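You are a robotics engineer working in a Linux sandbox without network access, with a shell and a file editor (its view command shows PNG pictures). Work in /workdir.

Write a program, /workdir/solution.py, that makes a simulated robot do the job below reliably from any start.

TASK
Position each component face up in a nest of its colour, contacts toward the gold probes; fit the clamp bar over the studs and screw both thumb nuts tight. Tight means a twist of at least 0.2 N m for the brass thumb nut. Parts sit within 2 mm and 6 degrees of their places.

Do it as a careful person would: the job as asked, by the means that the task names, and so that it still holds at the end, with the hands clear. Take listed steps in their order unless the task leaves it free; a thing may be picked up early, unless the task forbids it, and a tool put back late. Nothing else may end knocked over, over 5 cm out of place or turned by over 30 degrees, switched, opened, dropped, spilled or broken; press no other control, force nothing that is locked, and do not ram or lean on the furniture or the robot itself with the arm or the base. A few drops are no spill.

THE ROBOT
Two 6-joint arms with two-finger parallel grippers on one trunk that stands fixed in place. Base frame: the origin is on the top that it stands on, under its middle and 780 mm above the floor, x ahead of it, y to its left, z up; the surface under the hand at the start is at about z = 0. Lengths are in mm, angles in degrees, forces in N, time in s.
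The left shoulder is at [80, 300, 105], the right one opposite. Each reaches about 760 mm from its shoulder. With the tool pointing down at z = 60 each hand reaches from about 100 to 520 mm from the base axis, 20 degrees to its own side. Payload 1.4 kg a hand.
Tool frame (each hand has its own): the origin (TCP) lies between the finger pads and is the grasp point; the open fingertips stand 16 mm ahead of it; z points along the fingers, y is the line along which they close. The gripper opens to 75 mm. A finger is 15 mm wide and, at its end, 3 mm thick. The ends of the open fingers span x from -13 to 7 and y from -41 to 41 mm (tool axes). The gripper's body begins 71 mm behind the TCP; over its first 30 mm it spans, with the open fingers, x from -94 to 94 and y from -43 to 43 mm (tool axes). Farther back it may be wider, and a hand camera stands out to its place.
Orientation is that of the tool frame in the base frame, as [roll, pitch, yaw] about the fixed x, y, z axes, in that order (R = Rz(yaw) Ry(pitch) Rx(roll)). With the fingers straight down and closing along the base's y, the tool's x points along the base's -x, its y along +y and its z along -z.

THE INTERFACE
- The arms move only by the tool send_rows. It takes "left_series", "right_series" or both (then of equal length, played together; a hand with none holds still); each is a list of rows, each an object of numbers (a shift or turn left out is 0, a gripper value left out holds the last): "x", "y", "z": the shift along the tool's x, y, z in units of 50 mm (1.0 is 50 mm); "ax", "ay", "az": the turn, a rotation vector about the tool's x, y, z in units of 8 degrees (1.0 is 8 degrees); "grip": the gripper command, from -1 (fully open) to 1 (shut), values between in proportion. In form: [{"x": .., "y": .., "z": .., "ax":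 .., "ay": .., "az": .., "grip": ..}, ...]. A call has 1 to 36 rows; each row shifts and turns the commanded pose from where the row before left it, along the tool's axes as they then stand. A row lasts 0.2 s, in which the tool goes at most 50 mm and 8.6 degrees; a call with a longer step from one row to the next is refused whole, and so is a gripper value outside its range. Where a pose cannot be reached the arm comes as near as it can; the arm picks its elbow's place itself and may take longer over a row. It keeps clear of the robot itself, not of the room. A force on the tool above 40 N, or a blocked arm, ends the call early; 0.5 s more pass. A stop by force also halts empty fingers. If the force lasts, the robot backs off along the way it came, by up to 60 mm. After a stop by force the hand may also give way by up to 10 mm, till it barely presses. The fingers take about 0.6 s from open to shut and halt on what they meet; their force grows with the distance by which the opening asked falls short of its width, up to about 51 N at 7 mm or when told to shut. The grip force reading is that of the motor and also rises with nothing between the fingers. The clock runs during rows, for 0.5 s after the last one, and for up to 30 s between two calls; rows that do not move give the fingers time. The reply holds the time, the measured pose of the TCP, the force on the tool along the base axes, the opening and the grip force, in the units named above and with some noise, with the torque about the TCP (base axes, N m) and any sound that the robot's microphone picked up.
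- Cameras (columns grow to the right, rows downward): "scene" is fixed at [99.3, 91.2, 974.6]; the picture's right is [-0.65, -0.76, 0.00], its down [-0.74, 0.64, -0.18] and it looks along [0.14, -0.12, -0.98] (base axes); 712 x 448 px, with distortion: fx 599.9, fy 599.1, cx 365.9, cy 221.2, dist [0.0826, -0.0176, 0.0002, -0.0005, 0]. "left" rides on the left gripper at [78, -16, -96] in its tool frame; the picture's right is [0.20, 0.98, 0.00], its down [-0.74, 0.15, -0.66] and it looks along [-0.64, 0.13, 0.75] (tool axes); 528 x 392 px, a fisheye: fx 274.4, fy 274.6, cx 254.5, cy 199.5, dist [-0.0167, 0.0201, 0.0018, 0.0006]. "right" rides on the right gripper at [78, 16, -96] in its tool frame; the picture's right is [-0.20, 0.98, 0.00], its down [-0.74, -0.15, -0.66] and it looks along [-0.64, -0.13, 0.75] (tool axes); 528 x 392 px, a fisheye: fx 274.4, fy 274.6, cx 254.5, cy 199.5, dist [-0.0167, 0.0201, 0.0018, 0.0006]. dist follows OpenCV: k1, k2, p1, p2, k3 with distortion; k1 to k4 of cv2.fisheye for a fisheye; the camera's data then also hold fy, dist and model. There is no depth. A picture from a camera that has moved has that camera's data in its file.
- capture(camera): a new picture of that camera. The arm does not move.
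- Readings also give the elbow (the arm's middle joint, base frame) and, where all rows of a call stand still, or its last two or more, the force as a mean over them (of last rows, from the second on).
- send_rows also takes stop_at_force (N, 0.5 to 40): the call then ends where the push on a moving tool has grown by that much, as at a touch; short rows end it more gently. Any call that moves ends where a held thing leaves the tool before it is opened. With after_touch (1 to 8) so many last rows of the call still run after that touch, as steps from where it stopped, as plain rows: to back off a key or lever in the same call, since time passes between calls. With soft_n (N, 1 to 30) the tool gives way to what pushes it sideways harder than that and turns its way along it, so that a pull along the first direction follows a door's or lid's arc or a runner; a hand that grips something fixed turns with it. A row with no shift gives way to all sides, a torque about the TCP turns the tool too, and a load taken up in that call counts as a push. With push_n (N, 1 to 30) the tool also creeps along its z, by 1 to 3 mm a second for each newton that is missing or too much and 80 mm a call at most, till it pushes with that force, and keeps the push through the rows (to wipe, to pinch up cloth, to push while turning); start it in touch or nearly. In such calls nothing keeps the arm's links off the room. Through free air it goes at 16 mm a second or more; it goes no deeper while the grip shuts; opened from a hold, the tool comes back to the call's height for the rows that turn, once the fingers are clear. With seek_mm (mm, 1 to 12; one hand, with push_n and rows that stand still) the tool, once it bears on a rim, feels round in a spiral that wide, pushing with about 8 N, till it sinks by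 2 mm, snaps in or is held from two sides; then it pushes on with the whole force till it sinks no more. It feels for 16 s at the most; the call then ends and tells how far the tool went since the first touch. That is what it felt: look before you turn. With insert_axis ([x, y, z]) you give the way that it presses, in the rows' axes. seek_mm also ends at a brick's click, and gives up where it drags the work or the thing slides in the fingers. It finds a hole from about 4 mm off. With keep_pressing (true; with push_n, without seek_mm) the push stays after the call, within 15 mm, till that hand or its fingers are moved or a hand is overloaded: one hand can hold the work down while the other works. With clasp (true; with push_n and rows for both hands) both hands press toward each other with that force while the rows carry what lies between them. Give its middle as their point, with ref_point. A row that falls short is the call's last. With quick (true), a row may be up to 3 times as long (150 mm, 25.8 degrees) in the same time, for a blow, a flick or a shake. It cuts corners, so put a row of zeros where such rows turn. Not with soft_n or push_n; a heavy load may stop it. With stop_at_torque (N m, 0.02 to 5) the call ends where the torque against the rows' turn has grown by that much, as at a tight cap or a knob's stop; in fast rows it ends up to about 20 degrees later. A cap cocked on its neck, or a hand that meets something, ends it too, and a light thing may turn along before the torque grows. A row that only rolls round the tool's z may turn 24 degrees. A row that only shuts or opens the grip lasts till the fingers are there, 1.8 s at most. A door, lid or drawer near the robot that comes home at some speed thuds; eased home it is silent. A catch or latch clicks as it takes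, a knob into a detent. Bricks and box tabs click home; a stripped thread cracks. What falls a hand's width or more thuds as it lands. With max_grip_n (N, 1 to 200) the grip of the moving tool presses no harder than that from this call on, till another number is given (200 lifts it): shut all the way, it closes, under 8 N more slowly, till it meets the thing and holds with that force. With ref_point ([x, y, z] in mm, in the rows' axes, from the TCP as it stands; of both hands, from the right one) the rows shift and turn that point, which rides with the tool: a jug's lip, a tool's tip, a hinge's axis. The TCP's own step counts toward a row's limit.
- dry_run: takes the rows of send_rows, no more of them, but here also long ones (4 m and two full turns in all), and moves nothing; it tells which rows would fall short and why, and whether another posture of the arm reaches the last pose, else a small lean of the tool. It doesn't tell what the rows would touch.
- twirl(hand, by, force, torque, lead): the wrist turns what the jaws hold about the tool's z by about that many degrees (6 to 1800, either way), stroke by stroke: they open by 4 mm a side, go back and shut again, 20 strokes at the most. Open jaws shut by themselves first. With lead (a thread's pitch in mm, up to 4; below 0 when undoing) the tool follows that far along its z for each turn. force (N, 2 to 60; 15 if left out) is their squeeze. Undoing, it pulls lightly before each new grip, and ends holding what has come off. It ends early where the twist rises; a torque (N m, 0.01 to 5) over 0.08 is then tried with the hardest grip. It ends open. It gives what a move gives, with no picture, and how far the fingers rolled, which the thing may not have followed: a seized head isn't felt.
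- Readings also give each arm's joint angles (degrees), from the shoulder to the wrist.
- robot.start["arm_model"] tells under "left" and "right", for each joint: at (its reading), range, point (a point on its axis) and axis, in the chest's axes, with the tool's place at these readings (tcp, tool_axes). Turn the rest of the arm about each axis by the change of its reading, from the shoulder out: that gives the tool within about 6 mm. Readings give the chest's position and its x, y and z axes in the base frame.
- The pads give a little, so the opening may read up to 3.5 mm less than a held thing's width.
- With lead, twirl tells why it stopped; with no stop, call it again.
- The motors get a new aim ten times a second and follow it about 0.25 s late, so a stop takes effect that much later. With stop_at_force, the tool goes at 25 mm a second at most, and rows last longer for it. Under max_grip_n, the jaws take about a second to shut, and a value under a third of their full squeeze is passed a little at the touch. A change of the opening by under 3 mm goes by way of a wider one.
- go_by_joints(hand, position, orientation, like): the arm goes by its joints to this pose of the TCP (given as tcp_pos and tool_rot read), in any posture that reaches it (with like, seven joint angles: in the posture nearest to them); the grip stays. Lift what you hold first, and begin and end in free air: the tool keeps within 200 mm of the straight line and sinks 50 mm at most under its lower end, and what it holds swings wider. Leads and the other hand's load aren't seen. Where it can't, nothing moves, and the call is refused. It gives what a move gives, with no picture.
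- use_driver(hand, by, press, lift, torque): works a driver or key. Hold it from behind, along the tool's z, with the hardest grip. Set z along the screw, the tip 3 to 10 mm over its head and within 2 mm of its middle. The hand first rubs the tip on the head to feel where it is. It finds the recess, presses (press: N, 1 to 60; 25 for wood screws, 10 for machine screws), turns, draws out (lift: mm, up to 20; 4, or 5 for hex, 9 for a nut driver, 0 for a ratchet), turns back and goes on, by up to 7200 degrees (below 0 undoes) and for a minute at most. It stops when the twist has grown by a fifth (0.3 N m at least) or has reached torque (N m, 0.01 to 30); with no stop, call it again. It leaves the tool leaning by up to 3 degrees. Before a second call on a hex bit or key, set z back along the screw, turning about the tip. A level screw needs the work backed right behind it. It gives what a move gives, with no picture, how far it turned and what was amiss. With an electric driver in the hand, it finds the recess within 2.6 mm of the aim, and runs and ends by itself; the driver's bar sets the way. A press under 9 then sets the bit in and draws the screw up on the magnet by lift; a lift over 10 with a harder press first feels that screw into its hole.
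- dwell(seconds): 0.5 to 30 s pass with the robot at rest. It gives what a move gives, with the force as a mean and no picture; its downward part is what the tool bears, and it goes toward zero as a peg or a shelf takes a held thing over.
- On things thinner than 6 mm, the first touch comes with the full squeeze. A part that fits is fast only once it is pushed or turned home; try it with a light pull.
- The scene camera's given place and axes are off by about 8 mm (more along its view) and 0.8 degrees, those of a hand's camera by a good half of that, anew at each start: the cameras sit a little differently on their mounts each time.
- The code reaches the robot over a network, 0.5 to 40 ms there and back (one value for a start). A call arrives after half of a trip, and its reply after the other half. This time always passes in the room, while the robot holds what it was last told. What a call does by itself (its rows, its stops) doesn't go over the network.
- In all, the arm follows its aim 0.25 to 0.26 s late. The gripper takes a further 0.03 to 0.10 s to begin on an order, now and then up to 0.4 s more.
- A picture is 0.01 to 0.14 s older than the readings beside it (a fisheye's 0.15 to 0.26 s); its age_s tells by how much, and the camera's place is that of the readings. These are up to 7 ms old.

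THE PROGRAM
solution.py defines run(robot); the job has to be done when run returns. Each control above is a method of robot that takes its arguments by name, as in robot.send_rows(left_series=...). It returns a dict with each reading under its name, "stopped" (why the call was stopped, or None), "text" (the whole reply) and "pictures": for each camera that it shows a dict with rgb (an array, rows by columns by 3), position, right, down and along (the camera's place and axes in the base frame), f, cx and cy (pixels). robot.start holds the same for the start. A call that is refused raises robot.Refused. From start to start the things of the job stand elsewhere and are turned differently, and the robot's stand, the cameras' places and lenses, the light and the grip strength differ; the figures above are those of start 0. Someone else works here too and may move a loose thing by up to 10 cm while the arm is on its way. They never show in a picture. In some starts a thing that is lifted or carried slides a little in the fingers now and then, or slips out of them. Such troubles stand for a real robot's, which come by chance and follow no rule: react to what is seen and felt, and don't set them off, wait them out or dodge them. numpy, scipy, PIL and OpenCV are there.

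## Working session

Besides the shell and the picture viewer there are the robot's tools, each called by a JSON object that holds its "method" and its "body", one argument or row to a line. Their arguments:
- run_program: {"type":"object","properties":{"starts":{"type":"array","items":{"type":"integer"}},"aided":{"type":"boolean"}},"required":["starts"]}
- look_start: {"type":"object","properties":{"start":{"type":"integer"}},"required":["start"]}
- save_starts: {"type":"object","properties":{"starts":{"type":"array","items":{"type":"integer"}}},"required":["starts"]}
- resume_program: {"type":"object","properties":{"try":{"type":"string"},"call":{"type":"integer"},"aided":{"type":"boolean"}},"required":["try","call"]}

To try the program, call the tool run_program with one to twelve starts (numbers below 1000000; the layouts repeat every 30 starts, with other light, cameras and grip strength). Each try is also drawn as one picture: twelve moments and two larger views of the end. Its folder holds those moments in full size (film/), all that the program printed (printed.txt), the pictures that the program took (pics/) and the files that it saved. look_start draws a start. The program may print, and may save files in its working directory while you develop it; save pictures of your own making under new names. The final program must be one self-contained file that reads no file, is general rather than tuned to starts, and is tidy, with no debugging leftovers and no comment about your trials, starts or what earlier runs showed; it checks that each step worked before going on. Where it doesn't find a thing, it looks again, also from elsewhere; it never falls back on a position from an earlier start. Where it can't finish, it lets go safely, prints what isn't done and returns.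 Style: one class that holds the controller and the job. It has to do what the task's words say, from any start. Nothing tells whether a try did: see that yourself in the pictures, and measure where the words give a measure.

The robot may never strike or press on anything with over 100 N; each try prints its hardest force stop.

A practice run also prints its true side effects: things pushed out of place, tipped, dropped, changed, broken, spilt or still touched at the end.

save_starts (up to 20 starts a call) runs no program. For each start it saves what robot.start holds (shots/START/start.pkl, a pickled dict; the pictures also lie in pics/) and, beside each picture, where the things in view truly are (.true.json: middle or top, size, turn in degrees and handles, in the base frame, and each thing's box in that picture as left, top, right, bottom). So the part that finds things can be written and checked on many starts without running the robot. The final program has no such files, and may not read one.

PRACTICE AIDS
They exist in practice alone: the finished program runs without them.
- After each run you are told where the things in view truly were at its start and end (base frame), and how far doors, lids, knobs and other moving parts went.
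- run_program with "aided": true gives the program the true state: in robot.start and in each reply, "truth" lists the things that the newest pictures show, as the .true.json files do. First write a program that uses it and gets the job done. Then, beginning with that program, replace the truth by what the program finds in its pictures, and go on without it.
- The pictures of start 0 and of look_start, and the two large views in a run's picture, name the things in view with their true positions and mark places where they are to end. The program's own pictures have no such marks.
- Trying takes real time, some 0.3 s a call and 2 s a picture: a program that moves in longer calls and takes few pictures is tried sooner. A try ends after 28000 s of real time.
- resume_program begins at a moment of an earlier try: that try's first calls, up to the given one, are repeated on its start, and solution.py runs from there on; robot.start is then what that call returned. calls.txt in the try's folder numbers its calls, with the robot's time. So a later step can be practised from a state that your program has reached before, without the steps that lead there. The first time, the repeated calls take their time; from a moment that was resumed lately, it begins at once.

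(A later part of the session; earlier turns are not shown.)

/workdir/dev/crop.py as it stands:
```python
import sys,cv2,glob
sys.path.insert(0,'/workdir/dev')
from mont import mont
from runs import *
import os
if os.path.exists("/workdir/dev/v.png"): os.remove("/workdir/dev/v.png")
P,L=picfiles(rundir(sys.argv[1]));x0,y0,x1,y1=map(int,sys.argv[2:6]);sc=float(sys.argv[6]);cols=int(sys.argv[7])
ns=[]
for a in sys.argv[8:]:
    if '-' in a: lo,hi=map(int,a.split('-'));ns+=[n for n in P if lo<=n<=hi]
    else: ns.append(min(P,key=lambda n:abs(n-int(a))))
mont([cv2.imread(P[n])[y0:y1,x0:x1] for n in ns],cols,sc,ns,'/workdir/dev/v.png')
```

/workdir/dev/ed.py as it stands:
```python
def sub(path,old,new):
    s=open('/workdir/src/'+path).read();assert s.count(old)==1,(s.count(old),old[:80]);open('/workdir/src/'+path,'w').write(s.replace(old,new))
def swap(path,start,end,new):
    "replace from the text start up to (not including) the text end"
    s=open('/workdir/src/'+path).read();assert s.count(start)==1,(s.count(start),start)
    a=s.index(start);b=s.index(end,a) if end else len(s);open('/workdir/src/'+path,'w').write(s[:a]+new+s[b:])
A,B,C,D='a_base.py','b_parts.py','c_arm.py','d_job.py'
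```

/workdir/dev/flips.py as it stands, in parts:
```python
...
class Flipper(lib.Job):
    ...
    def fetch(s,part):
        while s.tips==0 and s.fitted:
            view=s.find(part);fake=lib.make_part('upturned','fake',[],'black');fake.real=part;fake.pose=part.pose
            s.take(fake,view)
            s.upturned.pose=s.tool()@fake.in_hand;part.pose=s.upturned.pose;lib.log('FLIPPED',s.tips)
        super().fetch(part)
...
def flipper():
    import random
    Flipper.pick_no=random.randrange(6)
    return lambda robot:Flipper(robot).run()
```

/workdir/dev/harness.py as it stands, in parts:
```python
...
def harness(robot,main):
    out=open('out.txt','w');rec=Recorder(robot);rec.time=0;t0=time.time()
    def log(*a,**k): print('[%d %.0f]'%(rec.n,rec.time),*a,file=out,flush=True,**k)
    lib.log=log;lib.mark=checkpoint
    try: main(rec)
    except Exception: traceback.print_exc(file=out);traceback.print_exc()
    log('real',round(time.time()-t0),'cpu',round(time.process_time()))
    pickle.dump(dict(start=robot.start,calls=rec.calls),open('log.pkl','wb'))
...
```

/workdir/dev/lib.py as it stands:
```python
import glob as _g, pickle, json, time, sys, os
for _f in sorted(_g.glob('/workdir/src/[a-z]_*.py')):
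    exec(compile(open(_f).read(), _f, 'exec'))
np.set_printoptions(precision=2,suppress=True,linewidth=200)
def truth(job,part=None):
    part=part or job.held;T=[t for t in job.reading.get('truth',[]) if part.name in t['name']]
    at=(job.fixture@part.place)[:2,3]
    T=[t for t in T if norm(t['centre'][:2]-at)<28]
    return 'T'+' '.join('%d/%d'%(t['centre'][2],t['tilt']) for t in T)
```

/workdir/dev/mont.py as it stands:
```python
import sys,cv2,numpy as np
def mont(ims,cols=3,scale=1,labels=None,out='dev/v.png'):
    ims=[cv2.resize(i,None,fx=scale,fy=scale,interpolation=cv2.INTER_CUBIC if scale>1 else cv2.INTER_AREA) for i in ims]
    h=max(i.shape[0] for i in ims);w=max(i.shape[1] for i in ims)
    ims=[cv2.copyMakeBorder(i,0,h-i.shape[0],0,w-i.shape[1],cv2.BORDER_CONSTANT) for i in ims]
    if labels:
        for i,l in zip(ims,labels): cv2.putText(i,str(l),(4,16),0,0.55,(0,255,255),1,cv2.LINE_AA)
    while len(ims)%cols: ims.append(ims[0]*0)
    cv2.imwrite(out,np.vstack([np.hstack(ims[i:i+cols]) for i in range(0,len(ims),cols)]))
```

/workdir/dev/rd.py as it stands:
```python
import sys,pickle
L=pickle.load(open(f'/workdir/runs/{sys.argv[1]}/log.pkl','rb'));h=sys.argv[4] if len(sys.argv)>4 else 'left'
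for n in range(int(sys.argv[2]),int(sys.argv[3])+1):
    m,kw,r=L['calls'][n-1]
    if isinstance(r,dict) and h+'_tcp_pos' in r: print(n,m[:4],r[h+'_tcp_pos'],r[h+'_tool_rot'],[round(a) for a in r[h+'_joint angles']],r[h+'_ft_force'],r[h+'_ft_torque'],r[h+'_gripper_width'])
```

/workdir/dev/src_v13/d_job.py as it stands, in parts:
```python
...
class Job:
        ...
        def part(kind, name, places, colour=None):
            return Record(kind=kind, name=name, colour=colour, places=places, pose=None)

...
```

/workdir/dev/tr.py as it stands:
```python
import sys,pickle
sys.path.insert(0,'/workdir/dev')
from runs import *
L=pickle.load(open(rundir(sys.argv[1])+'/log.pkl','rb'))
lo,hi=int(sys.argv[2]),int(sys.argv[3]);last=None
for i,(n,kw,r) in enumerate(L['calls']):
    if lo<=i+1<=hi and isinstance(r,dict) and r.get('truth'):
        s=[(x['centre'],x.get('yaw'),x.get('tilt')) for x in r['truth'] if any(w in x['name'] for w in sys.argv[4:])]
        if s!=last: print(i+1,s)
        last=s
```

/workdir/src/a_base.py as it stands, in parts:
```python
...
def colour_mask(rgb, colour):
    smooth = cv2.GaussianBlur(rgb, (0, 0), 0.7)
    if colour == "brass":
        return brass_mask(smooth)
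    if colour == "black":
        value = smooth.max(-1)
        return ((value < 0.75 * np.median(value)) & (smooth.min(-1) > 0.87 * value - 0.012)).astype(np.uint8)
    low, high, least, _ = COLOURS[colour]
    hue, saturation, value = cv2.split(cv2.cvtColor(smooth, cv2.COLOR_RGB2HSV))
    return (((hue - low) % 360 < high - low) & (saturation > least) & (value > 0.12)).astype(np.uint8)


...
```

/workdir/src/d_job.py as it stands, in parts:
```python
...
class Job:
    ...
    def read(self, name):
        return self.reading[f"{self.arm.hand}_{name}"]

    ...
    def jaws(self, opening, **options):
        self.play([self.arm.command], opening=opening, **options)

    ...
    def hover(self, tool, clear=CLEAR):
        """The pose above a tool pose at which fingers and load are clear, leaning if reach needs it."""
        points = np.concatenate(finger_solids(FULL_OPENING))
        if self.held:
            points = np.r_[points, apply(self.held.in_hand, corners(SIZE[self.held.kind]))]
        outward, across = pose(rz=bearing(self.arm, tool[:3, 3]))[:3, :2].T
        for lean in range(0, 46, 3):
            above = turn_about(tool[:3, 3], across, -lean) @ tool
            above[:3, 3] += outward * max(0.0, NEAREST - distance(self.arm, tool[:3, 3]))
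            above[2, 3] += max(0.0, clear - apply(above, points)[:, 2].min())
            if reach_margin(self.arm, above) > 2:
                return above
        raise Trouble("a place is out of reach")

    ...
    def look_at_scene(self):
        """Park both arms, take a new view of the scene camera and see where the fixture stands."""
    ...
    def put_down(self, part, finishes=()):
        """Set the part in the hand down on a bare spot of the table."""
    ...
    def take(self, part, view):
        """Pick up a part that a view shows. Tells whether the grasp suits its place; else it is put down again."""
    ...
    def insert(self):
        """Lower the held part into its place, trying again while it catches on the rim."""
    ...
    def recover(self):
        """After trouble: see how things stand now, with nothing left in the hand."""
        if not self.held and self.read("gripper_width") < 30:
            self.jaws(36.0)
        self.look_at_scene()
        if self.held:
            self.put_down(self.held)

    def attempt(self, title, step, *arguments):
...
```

View /workdir/dev/v.png

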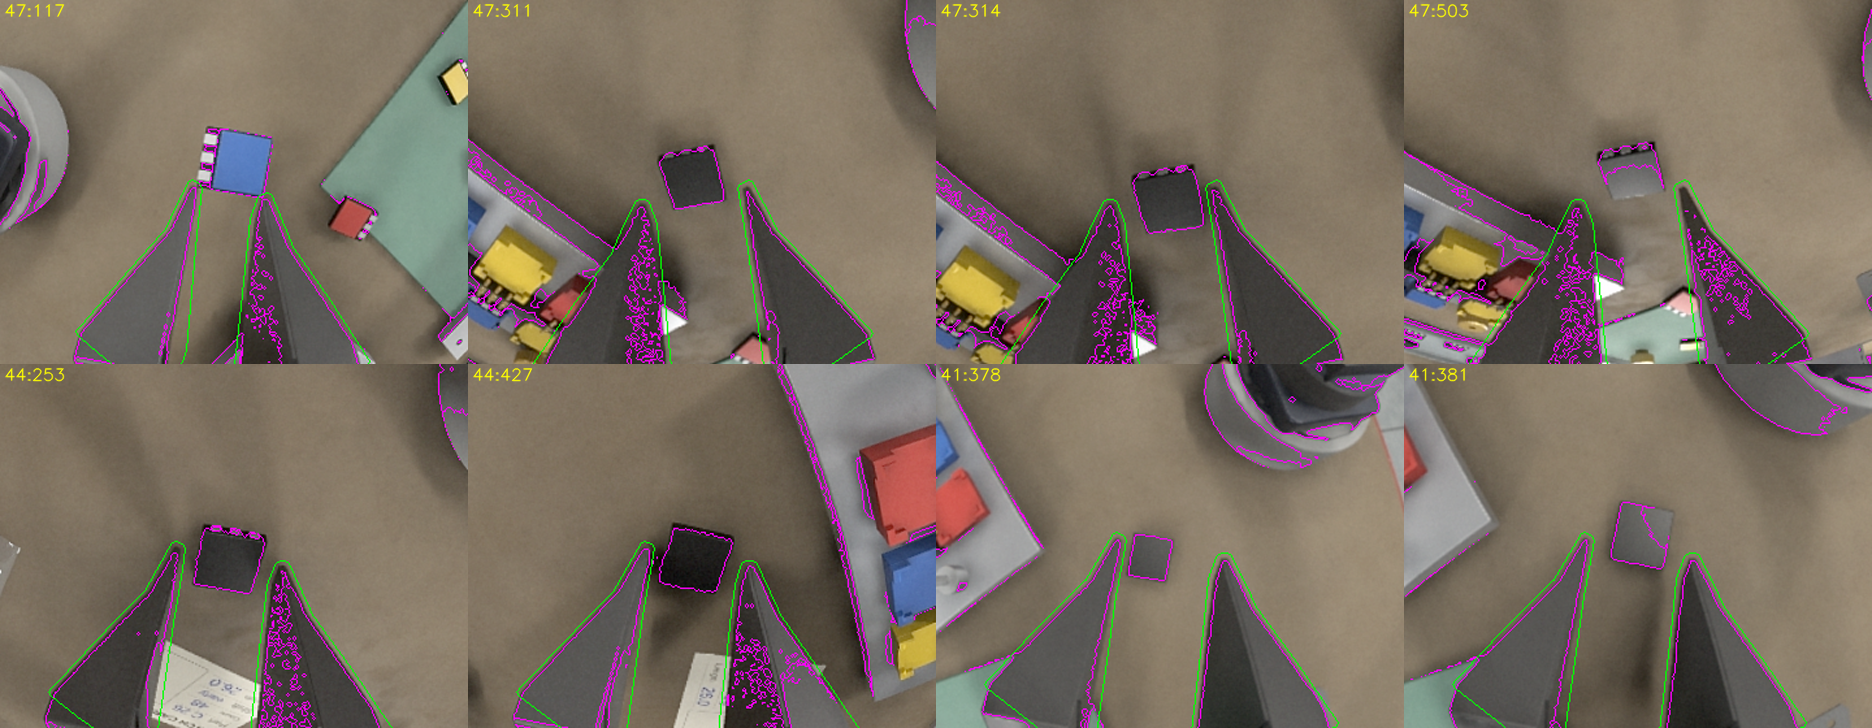

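```bash
cd /workdir/dev && python3 - <<'E'
from ed import *
sub(A,'(smooth.min(-1) > 0.87 * value - 0.012)','(np.ptp(smooth, axis=-1) < 0.045)')
E
cd ..; python3 dev/rd.py 049_start30 762 768 right
cat > /workdir/solution.py <<'E'
import sys
sys.path.insert(0,'/workdir/dev')
from flips import *
def run(robot): harness(robot,flipper())
E
```

```text
762 dwel [319.5, -149.9, 93.0] [178.3, -1.0, 169.0] [24, 14, 0, 97, 70, 88, 35] [-0.8, -0.3, -0.9] [0.01, 0.02, -0.04] 37.0
764 send [320.8, -150.5, 45.5] [178.4, -1.1, 169.5] [24, 16, 0, 104, 59, 88, 34] [-2.1, 0.6, 3.6] [-0.12, -0.4, -0.06] 37.0
765 dwel [320.8, -150.5, 45.5] [178.4, -1.1, 169.5] [24, 16, 0, 104, 59, 88, 35] [-1.7, 0.6, 2.9] [-0.08, -0.26, -0.01] 37.0
767 send [322.0, -150.0, 42.6] [178.6, 0.1, 169.1] [24, 16, 0, 105, 58, 89, 35] [-3.0, 1.8, 13.3] [-0.49, -1.47, -0.19] 37.0
768 send [321.0, -151.3, 91.6] [178.9, -0.2, 169.2] [24, 14, 0, 97, 69, 89, 35] [-0.1, 0.9, -0.4] [-0.01, -0.02, -0.01] 37.0
```

{"method": "run_program", "body": {
  "starts": [31,35,38,41,44,47],
  "aided": true
}}

```text
start 31: the program ran to its end; ended at 304 s after 241 calls; force stops 0; side effects: ct yellow0 is still touched; picture: runs/050_start31/film.png
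truly, at the start (base frame, mm): test fixture middle [227.0, -63.0, 29.0], turned -141.0 degrees; red component middle [464.0, 158.0, 3.0], turned -139.0 degrees; blue component middle [283.0, 219.0, 7.0], turned -96.0 degrees; yellow component middle [334.0, 274.0, 7.0], turned -162.0 degrees; blue component middle [238.0, 176.0, 7.0], turned 136.0 degrees; yellow component middle [233.0, 344.0, 3.0], turned 139.0 degrees; red component middle [316.0, 106.0, 7.0], turned 0.0 degrees; clamp bar middle [390.0, 198.0, 9.0], turned -90.0 degrees; brass thumb nut middle [403.0, 51.0, 9.0], turned -34.0 degrees; brass thumb nut middle [302.0, 148.0, 13.0], turned 74.0 degrees; finished component middle [401.0, -325.0, 27.0], turned -90.0 degrees; finished component middle [358.0, -325.0, 27.0], turned -89.0 degrees; finished component middle [444.0, -324.0, 27.0], turned -90.0 degrees; finished component middle [401.0, -358.0, 27.0], turned -89.0 degrees; finished component middle [444.0, -357.0, 27.0], turned -89.0 degrees; second near bristle tuft middle [464.0, -188.0, 115.0], turned to -0.0 degrees (shut 0.0, open 50.0)
truly, at the end (base frame, mm): test fixture middle [227.0, -63.0, 29.0], turned -141.0 degrees; red component middle [464.0, 158.0, 3.0], turned -139.0 degrees; blue component middle [283.0, 219.0, 7.0], turned -96.0 degrees; yellow component middle [103.0, 503.0, 111.0], turned 77.0 degrees; blue component middle [238.0, 176.0, 7.0], turned 136.0 degrees; yellow component middle [180.0, -72.0, 29.0], turned 39.0 degrees; red component middle [316.0, 106.0, 7.0], turned 0.0 degrees; clamp bar middle [390.0, 198.0, 9.0], turned -90.0 degrees; brass thumb nut middle [403.0, 51.0, 9.0], turned -34.0 degrees; brass thumb nut middle [302.0, 148.0, 13.0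], turned 74.0 degrees; batch card middle [235.0, -185.0, 0.0], turned -87.0 degrees; finished component middle [358.0, -325.0, 27.0], turned -89.0 degrees; reject bin middle [360.0, 490.0, 30.0], turned -90.0 degrees; first near bristle tuft middle [464.0, -156.0, 115.0], turned to 0.0 degrees (shut 0.0, open 50.0); first near bristle tips middle [464.0, -156.0, 147.0], slid to -0.0 (shut 0.0, open 28.0); second near bristle tuft middle [464.0, -188.0, 115.0], turned to -0.0 degrees (shut 0.0, open 50.0)
truly, parts that move: second near bristle tuft turns from 0 (shut) to 50 (open) degrees: -0 at the start, -0 to -0 on the way, -0 at the end; first near bristle tuft turns from 0 (shut) to 50 (open) degrees: 0 at the start, 0 to 0 on the way, 0 at the end; first near bristle tips slides from 0 (shut) to 28 (open) mm: -0 at the start, -0 to -0 on the way, -0 at the end; first left bristle tuft turns from 0 (shut) to 50 (open) degrees: 0 at the start, 0 to 0 on the way, 0 at the end; parts scale tare button slides from 0 (shut) to 2 (open) mm: -0 at the start, -0 to -0 on the way, -0 at the end; second near bristle tips slides from 0 (shut) to 28 (open) mm: -0 at the start, -0 to -0 on the way, -0 at the end
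Traceback (most recent call last):
  File "/workdir/dev/harness.py", line 22, in harness
    try: main(rec)
         ~~~~^^^^^
  File "/workdir/dev/flips.py", line 28, in <lambda>
    return lambda robot:Flipper(robot).run()
                        ~~~~~~~~~~~~~~~~~~^^
  File "/workdir/src/d_job.py", line 963, in run
    while steps and self.attempt(*steps[0]):
                    ~~~~~~~~~~~~^^^^^^^^^^^
  File "/workdir/src/d_job.py", line 936, in attempt
    step(*arguments)
    ~~~~^^^^^^^^^^^^
  File "/workdir/src/d_job.py", line 830, in fit
    self.fetch(part)
    ~~~~~~~~~~^^^^^^
  File "/workdir/dev/flips.py", line 19, in fetch
    s.take(fake,view)
    ~~~~~~^^^^^^^^^^^
  File "/workdir/src/d_job.py", line 668, in take
    pick = self.plan(part, view)
  File "/workdir/src/d_job.py", line 464, in plan
    finishes, risk = self.finishes(part), self.risk_from([view, self.scene])
                                          ~~~~~~~~~~~~~~^^^^^^^^^^^^^^^^^^^^
  File "/workdir/src/d_job.py", line 444, in risk_from
    sights = [(view, bare_mask(view, self.ground) | view.free - masked(view, fixture).free) for view in views]
                     ~~~~~~~~~^^^^^^^^^^^^^^^^^^^
  File "/workdir/src/b_parts.py", line 279, in bare_mask
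    smooth = cv2.GaussianBlur(view.rgb, (0, 0), 1.2) + 0.02
                              ^^^^^^^^
AttributeError: 'NoneType' object has no attribute 'rgb'

start 35: the program ran to its end; ended at 214 s after 182 calls; force stops 0; side effects: ct yellow1 is still touched; picture: runs/050_start35/film.png
truly, at the start (base frame, mm): test fixture middle [278.0, 140.0, 28.0], turned 96.0 degrees; red component middle [274.0, 287.0, 7.0], turned 166.0 degrees; blue component middle [243.0, 405.0, 7.0], turned 142.0 degrees; yellow component middle [210.0, 346.0, 7.0], turned 73.0 degrees; blue component middle [390.0, 218.0, 3.0], turned -38.0 degrees; yellow component middle [238.0, 489.0, 3.0], turned -131.0 degrees; red component middle [380.0, 152.0, 3.0], turned -81.0 degrees; clamp bar middle [390.0, 348.0, 9.0], turned -90.0 degrees; brass thumb nut middle [335.0, 427.0, 13.0], turned 2.0 degrees; brass thumb nut middle [327.0, 314.0, 13.0], turned -90.0 degrees; air hose middle [439.0, -333.0, 82.0]; finished component middle [401.0, -307.0, 27.0], turned -90.0 degrees; finished component middle [401.0, -274.0, 27.0], turned -91.0 degrees; finished component middle [444.0, -306.0, 27.0], turned -91.0 degrees; finished component middle [358.0, -241.0, 27.0], turned -88.0 degrees; finished component middle [444.0, -240.0, 27.0], turned -88.0 degrees
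truly, at the end (base frame, mm): test fixture middle [278.0, 140.0, 28.0], turned 96.0 degrees; red component middle [274.0, 287.0, 7.0], turned 166.0 degrees; blue component middle [243.0, 405.0, 7.0], turned 142.0 degrees; yellow component middle [256.0, 138.0, 29.0], turned 96.0 degrees; blue component middle [390.0, 218.0, 3.0], turned -38.0 degrees; yellow component middle [88.0, 497.0, 107.0], turned 166.0 degrees; red component middle [380.0, 152.0, 3.0], turned -81.0 degrees; clamp bar middle [390.0, 348.0, 9.0], turned -90.0 degrees; brass thumb nut middle [335.0, 427.0, 13.0], turned 2.0 degrees; brass thumb nut middle [327.0, 314.0, 13.0], turned -90.0 degrees; batch card middle [235.0, -35.0, 0.0], turned -87.0 degrees; finished component middle [315.0, -241.0, 10.0], turned -89.0 degrees; finished component middle [358.0, -175.0, 27.0], turned -89.0 degrees; upper front blister tray middle [337.0, -241.0, 26.0], turned -90.0 degrees; blister tray middle [337.0, -241.0, 9.0], turned -90.0 degrees; finished component middle [358.0, -241.0, 27.0], turned -88.0 degrees
truly, parts that move: pressure knob turns from 0 (shut) to 280 (open) degrees: 200 at the start, 200 to 200 on the way, 200 at the end; first near bristle tuft turns from 0 (shut) to 50 (open) degrees: 0 at the start, 0 to 0 on the way, 0 at the end; first near bristle tips slides from 0 (shut) to 28 (open) mm: -0 at the start, -0 to -0 on the way, -0 at the end; first left bristle tuft turns from 0 (shut) to 50 (open) degrees: 0 at the start, 0 to 0 on the way, 0 at the end; second near bristle tuft turns from 0 (shut) to 50 (open) degrees: -0 at the start, -0 to -0 on the way, -0 at the end; first left bristle tips slides from 0 (shut) to 28 (open) mm: -0 at the start, -0 to -0 on the way,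 -0 at the end; second near bristle tips slides from 0 (shut) to 28 (open) mm: -0 at the start, -0 to -0 on the way, -0 at the end
Traceback (most recent call last):
  File "/workdir/dev/harness.py", line 22, in harness
    try: main(rec)
         ~~~~^^^^^
  File "/workdir/dev/flips.py", line 28, in <lambda>
    return lambda robot:Flipper(robot).run()
                        ~~~~~~~~~~~~~~~~~~^^
  File "/workdir/src/d_job.py", line 963, in run
    while steps and self.attempt(*steps[0]):
                    ~~~~~~~~~~~~^^^^^^^^^^^
  File "/workdir/src/d_job.py", line 936, in attempt
    step(*arguments)
    ~~~~^^^^^^^^^^^^
  File "/workdir/src/d_job.py", line 830, in fit
    self.fetch(part)
    ~~~~~~~~~~^^^^^^
  File "/workdir/dev/flips.py", line 19, in fetch
    s.take(fake,view)
    ~~~~~~^^^^^^^^^^^
  File "/workdir/src/d_job.py", line 668, in take
    pick = self.plan(part, view)
  File "/workdir/src/d_job.py", line 464, in plan
    finishes, risk = self.finishes(part), self.risk_from([view, self.scene])
                                          ~~~~~~~~~~~~~~^^^^^^^^^^^^^^^^^^^^
  File "/workdir/src/d_job.py", line 444, in risk_from
    sights = [(view, bare_mask(view, self.ground) | view.free - masked(view, fixture).free) for view in views]
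                     ~~~~~~~~~^^^^^^^^^^^^^^^^^^^
  File "/workdir/src/b_parts.py", line 279, in bare_mask
    smooth = cv2.GaussianBlur(view.rgb, (0, 0), 1.2) + 0.02
                              ^^^^^^^^
AttributeError: 'NoneType' object has no attribute 'rgb'

start 38: the program ran to its end; ended at 261 s after 211 calls; force stops 0; side effects: ct blue0 is still touched; picture: runs/050_start38/film.png
truly, at the start (base frame, mm): test fixture middle [183.0, -65.0, 28.0], turned 146.0 degrees; red component middle [172.0, 129.0, 7.0], turned -143.0 degrees; blue component middle [222.0, 100.0, 7.0], turned 109.0 degrees; yellow component middle [170.0, 188.0, 7.0], turned 43.0 degrees; blue component middle [333.0, -29.0, 3.0], turned -12.0 degrees; yellow component middle [281.0, 69.0, 7.0], turned -179.0 degrees; red component middle [174.0, 85.0, 7.0], turned -100.0 degrees; clamp bar middle [340.0, 148.0, 9.0], turned -90.0 degrees; brass thumb nut middle [269.0, 220.0, 13.0], turned 39.0 degrees; brass thumb nut middle [271.0, 139.0, 13.0], turned 101.0 degrees; second near bristle tuft middle [414.0, -238.0, 115.0], turned to -0.0 degrees (shut 0.0, open 50.0); parts scale tare button middle [464.0, 345.0, 19.0], slid to -0.0 (shut 0.0, open 2.0); second near bristle tips middle [414.0, -238.0, 147.0], slid to -0.0 (shut 0.0, open 28.0); finished component middle [308.0, -375.0, 27.0], turned -89.0 degrees; good bin middle [310.0, 310.0, 30.0], turned -88.0 degrees; finished component middle [351.0, -375.0, 27.0], turned -90.0 degrees
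truly, at the end (base frame, mm): test fixture middle [183.0, -65.0, 28.0], turned 146.0 degrees; red component middle [172.0, 129.0, 7.0], turned -143.0 degrees; blue component middle [188.0, -143.0, 80.0], turned 138.0 degrees; yellow component middle [170.0, 188.0, 7.0], turned 43.0 degrees; blue component middle [196.0, -47.0, 29.0], turned -34.0 degrees; yellow component middle [281.0, 69.0, 7.0], turned -179.0 degrees; red component middle [174.0, 85.0, 7.0], turned -100.0 degrees; clamp bar middle [340.0, 148.0, 9.0], turned -90.0 degrees; brass thumb nut middle [269.0, 220.0, 13.0], turned 39.0 degrees; brass thumb nut middle [271.0, 139.0, 13.0], turned 101.0 degrees; batch card middle [185.0, -235.0, 0.0], turned -87.0 degrees; reject bin middle [310.0, 440.0, 30.0], turned -90.0 degrees; first near bristle tuft middle [414.0, -206.0, 115.0], turned to 0.0 degrees (shut 0.0, open 50.0); first near bristle tips middle [414.0, -206.0, 147.0], slid to -0.0 (shut 0.0, open 28.0); second near bristle tuft middle [414.0, -238.0, 115.0], turned to -0.0 degrees (shut 0.0, open 50.0); first left bristle tuft middle [433.0, -181.0, 116.0], turned to 0.0 degrees (shut 0.0, open 50.0)
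truly, parts that move: second near bristle tuft turns from 0 (shut) to 50 (open) degrees: -0 at the start, -0 to -0 on the way, -0 at the end; parts scale tare button slides from 0 (shut) to 2 (open) mm: -0 at the start, -0 to -0 on the way, -0 at the end; second near bristle tips slides from 0 (shut) to 28 (open) mm: -0 at the start, -0 to -0 on the way, -0 at the end; first near bristle tips slides from 0 (shut) to 28 (open) mm: -0 at the start, -0 to -0 on the way, -0 at the end; first left bristle tips slides from 0 (shut) to 28 (open) mm: -0 at the start, -0 to -0 on the way, -0 at the end; first near bristle tuft turns from 0 (shut) to 50 (open) degrees: 0 at the start, 0 to 0 on the way, 0 at the end; first left bristle tuft turns from 0 (shut) to 50 (open) degrees: 0 at the start, 0 to 0 on the way, 0 at the end
Traceback (most recent call last):
  File "/workdir/dev/harness.py", line 22, in harness
    try: main(rec)
         ~~~~^^^^^
  File "/workdir/dev/flips.py", line 28, in <lambda>
    return lambda robot:Flipper(robot).run()
                        ~~~~~~~~~~~~~~~~~~^^
  File "/workdir/src/d_job.py", line 963, in run
    while steps and self.attempt(*steps[0]):
                    ~~~~~~~~~~~~^^^^^^^^^^^
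  File "/workdir/src/d_job.py", line 936, in attempt
    step(*arguments)
    ~~~~^^^^^^^^^^^^
  File "/workdir/src/d_job.py", line 830, in fit
    self.fetch(part)
    ~~~~~~~~~~^^^^^^
  File "/workdir/dev/flips.py", line 19, in fetch
    s.take(fake,view)
    ~~~~~~^^^^^^^^^^^
  File "/workdir/src/d_job.py", line 668, in take
    pick = self.plan(part, view)
  File "/workdir/src/d_job.py", line 464, in plan
    finishes, risk = self.finishes(part), self.risk_from([view, self.scene])
                                          ~~~~~~~~~~~~~~^^^^^^^^^^^^^^^^^^^^
  File "/workdir/src/d_job.py", line 444, in risk_from
    sights = [(view, bare_mask(view, self.ground) | view.free - masked(view, fixture).free) for view in views]
                     ~~~~~~~~~^^^^^^^^^^^^^^^^^^^
  File "/workdir/src/b_parts.py", line 279, in bare_mask
    smooth = cv2.GaussianBlur(view.rgb, (0, 0), 1.2) + 0.02
                              ^^^^^^^^
AttributeError: 'NoneType' object has no attribute 'rgb'

start 41: the program ran to its end; ended at 302 s after 238 calls; force stops 0; side effects: ct blue0 on the floor; picture: runs/050_start41/film.png
truly, at the start (base frame, mm): test fixture middle [245.0, -26.0, 28.0], turned -76.0 degrees; red component middle [231.0, 339.0, 3.0], turned -63.0 degrees; blue component middle [228.0, 238.0, 7.0], turned 174.0 degrees; yellow component middle [234.0, 192.0, 7.0], turned -14.0 degrees; blue component middle [366.0, 0.0, 3.0], turned -114.0 degrees; yellow component middle [295.0, 119.0, 7.0], turned -96.0 degrees; red component middle [363.0, 68.0, 3.0], turned -179.0 degrees; clamp bar middle [390.0, 198.0, 9.0], turned -90.0 degrees; brass thumb nut middle [453.0, 158.0, 9.0], turned 61.0 degrees; brass thumb nut middle [326.0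, 207.0, 13.0], turned 119.0 degrees; finished component middle [401.0, -325.0, 27.0], turned -90.0 degrees; finished component middle [358.0, -325.0, 27.0], turned -89.0 degrees; finished component middle [444.0, -324.0, 27.0], turned -90.0 degrees; finished component middle [401.0, -358.0, 27.0], turned -89.0 degrees; good bin middle [360.0, 360.0, 30.0], turned -88.0 degrees; finished component middle [444.0, -357.0, 27.0], turned -89.0 degrees
truly, at the end (base frame, mm): test fixture middle [245.0, -26.0, 28.0], turned -76.0 degrees; red component middle [231.0, 339.0, 3.0], turned -63.0 degrees; yellow component middle [234.0, 192.0, 7.0], turned -14.0 degrees; blue component middle [257.0, 21.0, 29.0], turned -77.0 degrees; yellow component middle [295.0, 119.0, 7.0], turned -96.0 degrees; red component middle [363.0, 68.0, 3.0], turned -179.0 degrees; clamp bar middle [390.0, 198.0, 9.0], turned -90.0 degrees; brass thumb nut middle [453.0, 158.0, 9.0], turned 61.0 degrees; brass thumb nut middle [326.0, 207.0, 13.0], turned 119.0 degrees; batch card middle [235.0, -185.0, 0.0], turned -87.0 degrees; finished component middle [358.0, -325.0, 27.0], turned -89.0 degrees; reject bin middle [360.0, 490.0, 30.0], turned -90.0 degrees; first near bristle tuft middle [464.0, -156.0, 115.0], turned to 0.0 degrees (shut 0.0, open 50.0); second near bristle tuft middle [464.0, -188.0, 115.0], turned to -0.0 degrees (shut 0.0, open 50.0); first near bristle tips middle [464.0, -156.0, 147.0], slid to -0.0 (shut 0.0, open 28.0); second near bristle tips middle [464.0, -188.0, 147.0], slid to -0.0 (shut 0.0, open 28.0)
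truly, parts that move: second near bristle tuft turns from 0 (shut) to 50 (open) degrees: -0 at the start, -0 to -0 on the way, -0 at the end; first near bristle tuft turns from 0 (shut) to 50 (open) degrees: 0 at the start, 0 to 0 on the way, 0 at the end; first near bristle tips slides from 0 (shut) to 28 (open) mm: -0 at the start, -0 to -0 on the way, -0 at the end; first left bristle tuft turns from 0 (shut) to 50 (open) degrees: 0 at the start, 0 to 0 on the way, 0 at the end; first left bristle tips slides from 0 (shut) to 28 (open) mm: -0 at the start, -0 to -0 on the way, -0 at the end; second near bristle tips slides from 0 (shut) to 28 (open) mm: -0 at the start, -0 to -0 on the way, -0 at the end
seating a blue component: it is no longer where it was seen
seating a blue component: it is not in the fingers
Traceback (most recent call last):
  File "/workdir/dev/harness.py", line 22, in harness
    try: main(rec)
         ~~~~^^^^^
  File "/workdir/dev/flips.py", line 28, in <lambda>
    return lambda robot:Flipper(robot).run()
                        ~~~~~~~~~~~~~~~~~~^^
  File "/workdir/src/d_job.py", line 963, in run
    while steps and self.attempt(*steps[0]):
                    ~~~~~~~~~~~~^^^^^^^^^^^
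  File "/workdir/src/d_job.py", line 936, in attempt
    step(*arguments)
    ~~~~^^^^^^^^^^^^
  File "/workdir/src/d_job.py", line 830, in fit
    self.fetch(part)
    ~~~~~~~~~~^^^^^^
  File "/workdir/dev/flips.py", line 19, in fetch
    s.take(fake,view)
    ~~~~~~^^^^^^^^^^^
  File "/workdir/src/d_job.py", line 668, in take
    pick = self.plan(part, view)
  File "/workdir/src/d_job.py", line 464, in plan
    finishes, risk = self.finishes(part), self.risk_from([view, self.scene])
                                          ~~~~~~~~~~~~~~^^^^^^^^^^^^^^^^^^^^
  File "/workdir/src/d_job.py", line 444, in risk_from
    sights = [(view, bare_mask(view, self.ground) | view.free - masked(view, fixture).free) for view in views]
                     ~~~~~~~~~^^^^^^^^^^^^^^^^^^^
  File "/workdir/src/b_parts.py", line 279, in bare_mask
    smooth = cv2.GaussianBlur(view.rgb, (0, 0), 1.2) + 0.02
                              ^^^^^^^^
AttributeError: 'NoneType' object has no attribute 'rgb'

start 44: the program ran to its end; ended at 439 s after 373 calls; force stops 0; side effects: none; picture: runs/050_start44/film.png
truly, at the start (base frame, mm): test fixture middle [284.0, 165.0, 28.0], turned -50.0 degrees; red component middle [212.0, 338.0, 7.0], turned -66.0 degrees; blue component middle [219.0, 294.0, 6.0], turned -177.0 degrees; yellow component middle [241.0, 408.0, 7.0], turned 136.0 degrees; blue component middle [286.0, 447.0, 7.0], turned 164.0 degrees; yellow component middle [241.0, 461.0, 7.0], turned 93.0 degrees; red component middle [339.0, 475.0, 7.0], turned -69.0 degrees; clamp bar middle [390.0, 398.0, 9.0], turned -90.0 degrees; brass thumb nut middle [230.0, 527.0, 9.0], turned 67.0 degrees; brass thumb nut middle [281.0, 336.0, 13.0],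 turned 115.0 degrees; air hose middle [439.0, -283.0, 82.0]; finished component middle [401.0, -257.0, 27.0], turned -90.0 degrees; finished component middle [444.0, -256.0, 27.0], turned -91.0 degrees; finished component middle [401.0, -224.0, 27.0], turned -91.0 degrees; terminal block middle [456.0, -343.0, 7.0], turned -82.0 degrees; finished component middle [358.0, -191.0, 27.0], turned -88.0 degrees
truly, at the end (base frame, mm): test fixture middle [284.0, 165.0, 28.0], turned -50.0 degrees; red component middle [212.0, 338.0, 7.0], turned -66.0 degrees; blue component middle [274.0, 212.0, 29.0], turned -49.0 degrees; yellow component middle [241.0, 408.0, 7.0], turned 136.0 degrees; blue component middle [267.0, 151.0, 29.0], turned 130.0 degrees; yellow component middle [241.0, 461.0, 7.0], turned 93.0 degrees; red component middle [339.0, 475.0, 7.0], turned -69.0 degrees; clamp bar middle [390.0, 398.0, 9.0], turned -90.0 degrees; brass thumb nut middle [230.0, 527.0, 9.0], turned 67.0 degrees; brass thumb nut middle [281.0, 336.0, 13.0], turned 115.0 degrees; pliers middle [217.0, -581.0, 8.0], turned -86.0 degrees; hex key middle [225.0, -390.0, 3.0], turned -75.0 degrees; pressure needle middle [308.0, -580.0, 84.0], turned to 135.0 degrees (shut 0.0, open 270.0); parts mat middle [300.0, 398.0, 2.0], turned -90.0 degrees; pressure knob middle [350.0, -580.0, 112.0], turned to 200.0 degrees (shut 0.0, open 280.0); good bin middle [360.0, 560.0, 30.0], turned -88.0 degrees
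truly, parts that move: pressure knob turns from 0 (shut) to 280 (open) degrees: 200 at the start, 200 to 200 on the way, 200 at the end; first near bristle tuft turns from 0 (shut) to 50 (open) degrees: 0 at the start, 0 to 0 on the way, 0 at the end; first near bristle tips slides from 0 (shut) to 28 (open) mm: -0 at the start, -0 to -0 on the way, -0 at the end; first left bristle tips slides from 0 (shut) to 28 (open) mm: -0 at the start, -0 to -0 on the way, -0 at the end; first left bristle tuft turns from 0 (shut) to 50 (open) degrees: 0 at the start, 0 to 0 on the way, 0 at the end; second near bristle tuft turns from 0 (shut) to 50 (open) degrees: -0 at the start, -0 to -0 on the way, -0 at the end; second near bristle tips slides from 0 (shut) to 28 (open) mm: -0 at the start, -0 to -0 on the way, -0 at the end; pressure needle turns from 0 (shut) to 270 (open) degrees: 135 at the start, 135 to 135 on the way, 135 at the end
seating a blue component: it is no longer where it was seen
Done.

start 47: the program ran to its end; ended at 227 s after 191 calls; force stops 0; side effects: ct yellow1 is still touched; picture: runs/050_start47/film.png
truly, at the start (base frame, mm): test fixture middle [262.0, -58.0, 29.0], turned 90.0 degrees; red component middle [453.0, 157.0, 3.0], turned 20.0 degrees; blue component middle [251.0, 347.0, 3.0], turned 179.0 degrees; yellow component middle [272.0, 206.0, 7.0], turned -125.0 degrees; blue component middle [285.0, 256.0, 7.0], turned -120.0 degrees; yellow component middle [210.0, 229.0, 7.0], turned 169.0 degrees; red component middle [212.0, 102.0, 7.0], turned 108.0 degrees; clamp bar middle [388.0, 169.0, 9.0], turned -93.0 degrees; brass thumb nut middle [329.0, 192.0, 13.0], turned 107.0 degrees; brass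 thumb nut middle [357.0, 5.0, 9.0], turned -122.0 degrees; finished component middle [401.0, -325.0, 27.0], turned -90.0 degrees; finished component middle [358.0, -325.0, 27.0], turned -89.0 degrees; finished component middle [444.0, -324.0, 27.0], turned -90.0 degrees; finished component middle [401.0, -358.0, 27.0], turned -89.0 degrees; good bin middle [360.0, 360.0, 30.0], turned -88.0 degrees; finished component middle [444.0, -357.0, 27.0], turned -89.0 degrees
truly, at the end (base frame, mm): test fixture middle [262.0, -58.0, 29.0], turned 90.0 degrees; red component middle [453.0, 157.0, 3.0], turned 20.0 degrees; blue component middle [251.0, 347.0, 3.0], turned 179.0 degrees; yellow component middle [284.0, -17.0, 29.0], turned -89.0 degrees; blue component middle [285.0, 256.0, 7.0], turned -120.0 degrees; yellow component middle [118.0, 493.0, 114.0], turned -36.0 degrees; red component middle [211.0, 103.0, 7.0], turned 107.0 degrees; clamp bar middle [388.0, 169.0, 9.0], turned -93.0 degrees; brass thumb nut middle [329.0, 192.0, 13.0], turned 107.0 degrees; brass thumb nut middle [357.0, 5.0, 9.0], turned -122.0 degrees; batch card middle [235.0, -185.0, 0.0], turned -87.0 degrees; reject bin middle [360.0, 490.0, 30.0], turned -90.0 degrees; finished component middle [358.0, -325.0, 27.0], turned -89.0 degrees; first near bristle tuft middle [464.0, -156.0, 115.0], turned to 0.0 degrees (shut 0.0, open 50.0); second near bristle tuft middle [464.0, -188.0, 115.0], turned to -0.0 degrees (shut 0.0, open 50.0); first near bristle tips middle [464.0, -156.0, 147.0], slid to -0.0 (shut 0.0, open 28.0)
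truly, parts that move: second near bristle tuft turns from 0 (shut) to 50 (open) degrees: -0 at the start, -0 to -0 on the way, -0 at the end; first near bristle tuft turns from 0 (shut) to 50 (open) degrees: 0 at the start, 0 to 0 on the way, 0 at the end; first near bristle tips slides from 0 (shut) to 28 (open) mm: -0 at the start, -0 to -0 on the way, -0 at the end; first left bristle tuft turns from 0 (shut) to 50 (open) degrees: 0 at the start, 0 to 0 on the way, 0 at the end; first left bristle tips slides from 0 (shut) to 28 (open) mm: -0 at the start, -0 to -0 on the way, -0 at the end; second near bristle tips slides from 0 (shut) to 28 (open) mm: -0 at the start, -0 to -0 on the way, -0 at the end
Traceback (most recent call last):
  File "/workdir/dev/harness.py", line 22, in harness
    try: main(rec)
         ~~~~^^^^^
  File "/workdir/dev/flips.py", line 28, in <lambda>
    return lambda robot:Flipper(robot).run()
                        ~~~~~~~~~~~~~~~~~~^^
  File "/workdir/src/d_job.py", line 963, in run
    while steps and self.attempt(*steps[0]):
                    ~~~~~~~~~~~~^^^^^^^^^^^
  File "/workdir/src/d_job.py", line 936, in attempt
    step(*arguments)
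    ~~~~^^^^^^^^^^^^
  File "/workdir/src/d_job.py", line 830, in fit
    self.fetch(part)
    ~~~~~~~~~~^^^^^^
  File "/workdir/dev/flips.py", line 19, in fetch
    s.take(fake,view)
    ~~~~~~^^^^^^^^^^^
  File "/workdir/src/d_job.py", line 668, in take
    pick = self.plan(part, view)
  File "/workdir/src/d_job.py", line 464, in plan
    finishes, risk = self.finishes(part), self.risk_from([view, self.scene])
                                          ~~~~~~~~~~~~~~^^^^^^^^^^^^^^^^^^^^
  File "/workdir/src/d_job.py", line 444, in risk_from
    sights = [(view, bare_mask(view, self.ground) | view.free - masked(view, fixture).free) for view in views]
                     ~~~~~~~~~^^^^^^^^^^^^^^^^^^^
  File "/workdir/src/b_parts.py", line 279, in bare_mask
    smooth = cv2.GaussianBlur(view.rgb, (0, 0), 1.2) + 0.02
                              ^^^^^^^^
AttributeError: 'NoneType' object has no attribute 'rgb'
```

```bash
cd /workdir && cp dev/built_v13.py solution.py; for s in 31 35 38 41 44 47; do echo == $s; sed -n '/FLIPPED 1/,$p' runs/050_start$s/out.txt | grep -e TRUTH -e FLIPPED -e TROUBLE -e STOP -e "spot " -e check -e Error -e cpu  | cut -c1-130 | head -14; done
```

```text
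== 31
== 35
== 38
== 41
== 44
== 47
```

```bash
cd /workdir && export W=170; grep -v -e settle -e cand -e plan runs/050_start41/out.txt | sed -n '/FLIPPED 0/,$p' | cut -c1-150 | head -50
```

```text
[105 112] FLIPPED 0
[109 118]   lookout [238.42 223.42   6.66] left
[109 118]   scene guesses [([664.0, 185.0], 0.89)]
[112 122] scene [254.37 -41.16   0.     0.     0.   -77.23]
[112 122] bins [(array([290., 295.]), array([449., 402.])), (array([288., 425.]), array([453., 529.]))]
[112 122]   scene guesses [([665.0, 182.0], 0.89), ([86.0, 539.0], 0.79)]
[116 126]   lookout [ 86.16 539.4    2.17] left
[116 126]    SYNC [-2.71  0.65  1.56  0.16 -0.02 -0.08]
[120 135]   lookout [244.25   2.68   0.  ] left
[123 139]   lookout [264.46 -85.03   0.  ] left
[123 139]    SYNC [-0.26 -2.44  1.44 -0.01  0.55  0.4 ]
[127 145]   lookout [259.22 -67.75  72.35] left
[127 145]   chosen ('r', 0, 36.0, 0, 0, 0, 30, 0.0, (24, 0.0), 0, 14)
[154 183] mount [ 79.6   16.28 -95.16 -29.51 -36.37  97.02] 0.9384615384615385
[154 183]  cal [-21.01  -6.07   4.5    0.03   0.72   1.48] 0.9665071770334929 202
[154 183]  cal [-21.2   -6.02   4.98   0.72   0.74   1.3 ] 0.9114583333333334 175
[154 183]  cal [-20.94  -4.82   4.35   0.75   0.49   1.14] 0.9211822660098522 187
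[154 183]  cal [-19.73  -3.88   4.6    0.24   0.39   0.89] 0.8833333333333333 159
[154 183]  cal [-19.6   -5.43   4.34  -0.1    0.38   1.36] 0.9692982456140351 221
[154 183]  cal [-18.7   -4.27   4.76  -0.23   0.52   1.12] 0.963963963963964 214
[154 183]  cal [-19.87  -6.8    4.16  -0.53   0.57   1.53] 0.9759615384615384 203
[154 183]  cal [-19.5   -6.44   4.69  -0.49   0.5    1.39] 0.9793388429752066 237
[154 183] errors right 8 [  4.49 -12.67  -0.11  -0.05  -0.04  -0.08  -0.91   0.43  -0.18  -0.18   0.55   0.22  -0.    -0.01   0.06   0.23   0.23  -0.0
[154 183] CHECKPOINT cal
[158 189]   pick 7 [253.87 -55.85  67.97   3.43  -5.43 -54.48] 0.71
[158 189] TROUBLE seating a blue component it is no longer where it was seen
[161 199] scene [254.6  -41.16   0.     0.     0.   -76.79]
[161 199] bins [(array([289., 296.]), array([448., 402.])), (array([288., 424.]), array([454., 529.]))]
[162 199]    dry mm and 0.0 degrees; no clear posture reaches the last pose from here; it does with the tool turned by [-10.0, 0.0, -11.0] degrees abo
[163 199]    dry m and 23.0 degrees; no clear posture reaches the last pose from here; it does with the tool turned by [-10.0, -7.0, -8.0] degrees abo
[164 199]   spot [ 160. -135.    0.    0.    0.    0.]
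[167 208] TROUBLE seating a blue component it is not in the fingers
[170 215] scene [254.52 -41.08   0.     0.     0.   -77.28]
[170 215] bins [(array([290., 295.]), array([449., 402.])), (array([288., 425.]), array([453., 529.]))]
[170 215] FIT blue component
[174 222]    fixture [-0.88 -0.27  0.48 -0.02  0.27  0.12] 0.99 231
[174 222]   check blue component [ 1.25 -0.24  2.09 -8.87 -3.27  0.93] 0.0 T
[177 224]   lookout [252.14 -51.91  70.24] right
[180 228]   lookout [244.25   2.68   0.  ] right
[183 232]   lookout [264.46 -85.03   0.  ] right
[183 232]   scene guesses [([661.0, 179.0], 0.9), ([89.0, 541.0], 0.78)]
[189 243]   lookout [ 88.73 540.85   2.08] left
[192 245] scene [254.14 -41.21   0.     0.     0.   -77.31]
[192 245] bins [(array([289., 295.]), array([448., 402.])), (array([288., 424.]), array([453., 529.]))]
[192 245]   scene guesses [([665.0, 182.0], 0.89)]
[196 252]   lookout [244.25   2.68   0.  ] left
[199 256]   lookout [264.46 -85.03   0.  ] left
[202 265]   lookout [114.35 502.84 100.  ] left
[205 268]   lookout [194.99 460.87 100.  ] left
[208 271]   lookout [250.32 388.75 100.  ] left
```

```bash
cd /workdir && python3 dev/tr.py 050_start41 120 172 "blue component" | cut -c1-140 | uniq -f1 | head -30; python3 dev/rd.py 050_start41 127 131 left;  python3 dev/rd.py 050_start41 158 169 left | cut -c1-200; python3 dev/crop.py 050_start41 0 0 712 448 1.3 2 161 192
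```

```text
120 [([226.0, 34.0, 80.0], -147.0, 39), ([257.0, 21.0, 29.0], -77.0, 0)]
121 [([250.0, -52.0, 81.0], -151.0, 39), ([257.0, 21.0, 29.0], -77.0, 0)]
125 [([241.0, -36.0, 78.0], -151.0, 38), ([257.0, 21.0, 29.0], -77.0, 0)]
128 [([170.0, 168.0, 108.0], -140.0, 38), ([257.0, 21.0, 29.0], -77.0, 0)]
129 [([102.0, 497.0, 107.0], -15.0, 38), ([257.0, 21.0, 29.0], -77.0, 0)]
141 [([102.0, 498.0, 107.0], -15.0, 38), ([257.0, 21.0, 29.0], -77.0, 0)]
147 [([101.0, 498.0, 107.0], -15.0, 38), ([257.0, 21.0, 29.0], -77.0, 0)]
128 send [164.6, 159.9, 126.9] [-179.6, 2.8, 132.6] [52, -14, 0, 116, 75, 90, 5] [0.0, -1.6, 1.6] [0.0, -0.01, 0.06] 23.2
129 send [92.0, 505.7, 127.1] [179.9, 2.8, -102.6] [-80, -7, 0, 110, 74, 90, -3] [0.0, -1.2, -0.8] [0.02, -0.02, -0.01] 23.2
130 send [91.9, 505.8, 127.2] [179.9, 2.8, -102.6] [-81, -7, 0, 110, 74, 90, -3] [0.9, -1.0, -1.3] [0.03, 0.02, 0.03] 23.2
131 send [91.9, 505.9, 127.3] [179.9, 2.9, -102.6] [-81, -7, 0, 110, 74, 90, -3] [0.9, 0.0, -0.8] [-0.03, 0.01, -0.03] 23.2
159 send [91.3, 506.7, 127.5] [179.9, 2.9, -102.4] [-81, -7, 0, 110, 74, 90, -3] [-0.5, -0.4, -0.4] [0.02, 0.0, 0.03] 23.2
160 send [91.2, 506.7, 127.5] [179.9, 2.9, -102.4] [-81, -7, 0, 110, 74, 90, -3] [1.3, -0.8, -0.3] [0.0, 0.01, 0.05] 23.2
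165 send [91.3, 506.7, 127.5] [179.9, 2.9, -102.5] [-81, -7, 0, 110, 74, 90, -3] [0.6, -0.2, -0.5] [0.01, -0.02, -0.01] 23.2
166 send [91.3, 506.7, 127.5] [179.9, 2.9, -102.5] [-81, -7, 0, 110, 74, 90, -3] [0.4, 0.2, 0.1] [0.01, -0.02, 0.01] 23.2
167 send [91.3, 506.7, 127.5] [179.9, 2.9, -102.4] [-81, -7, 0, 110, 74, 90, -3] [0.7, -0.5, -0.7] [0.0, -0.01, 0.04] 23.2
168 send [91.3, 506.8, 127.5] [179.9, 2.9, -102.4] [-81, -7, 0, 110, 74, 90, -3] [-0.3, 0.7, -0.9] [-0.01, 0.01, 0.04] 23.2
169 send [91.3, 506.8, 127.5] [179.9, 2.9, -102.4] [-81, -7, 0, 110, 74, 90, -3] [1.1, -0.9, 0.2] [0.02, 0.04, -0.02] 23.2
```

View /workdir/dev/v.png

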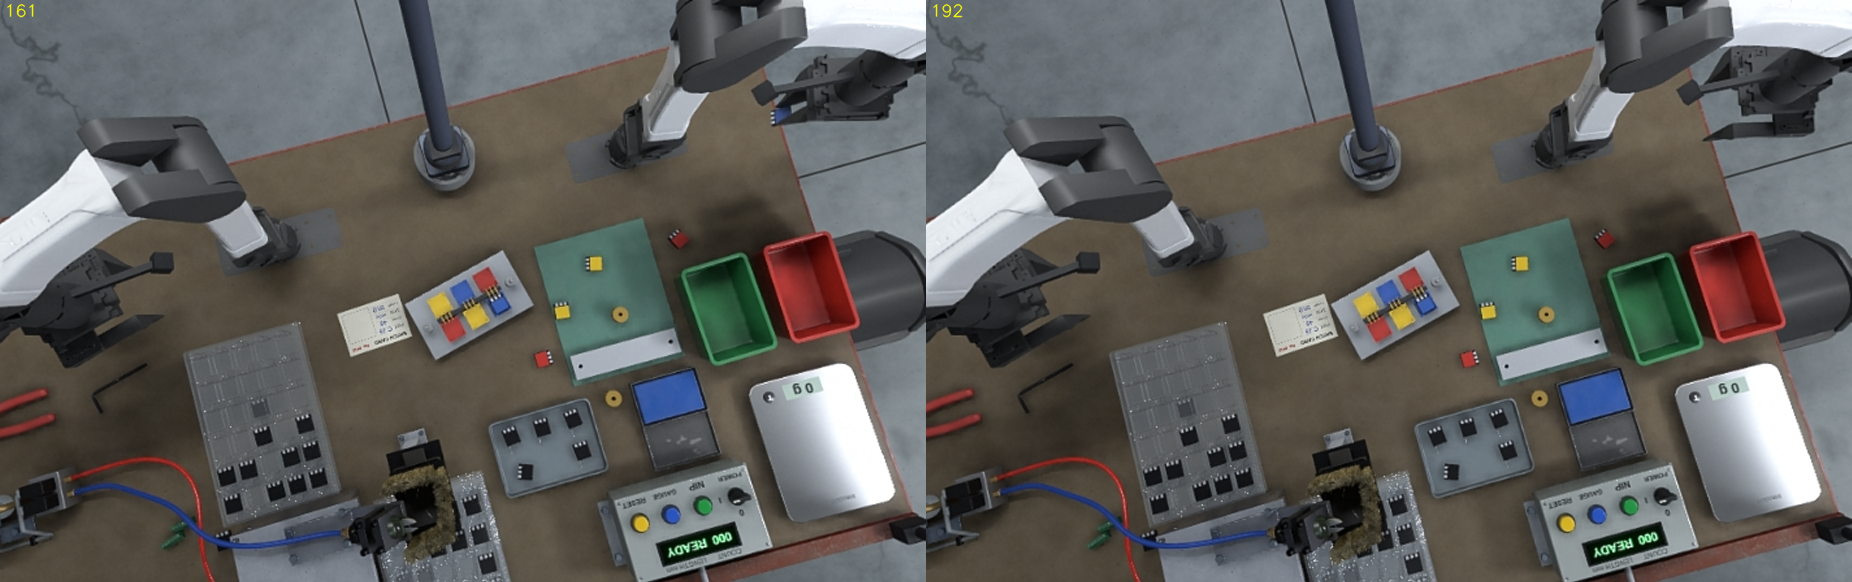

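```bash
cd /workdir/dev && python3 - <<'E'
from ed import *
sub(D,'''        if not self.held and self.read("gripper_width") < 30:
            self.jaws(36.0)
        self.look_at_scene()
        if self.held:
            self.put_down(self.held)
''','''        try:
            if self.held:
                self.put_down(self.held)
            elif self.read("gripper_width") < 30:
                self.jaws(36.0)
        finally:
            self.look_at_scene()
''')
sub(D,'"""After trouble: see how things stand now, with nothing left in the hand."""','"""After trouble: empty the hand and see how things stand now."""')
s=open('flips.py').read()
s=s.replace("            s.take(fake,view)\n","            if s.take(fake,view): s.put_down(fake)\n").replace("while s.tips==0 and s.fitted:","while s.tips==0 and s.fitted and part.kind=='component':")
open('flips.py','w').write(s)
E
cat > /workdir/solution.py <<'E'
import sys
sys.path.insert(0,'/workdir/dev')
from flips import *
def run(robot): harness(robot,flipper())
E
```

```text
(no output)
```

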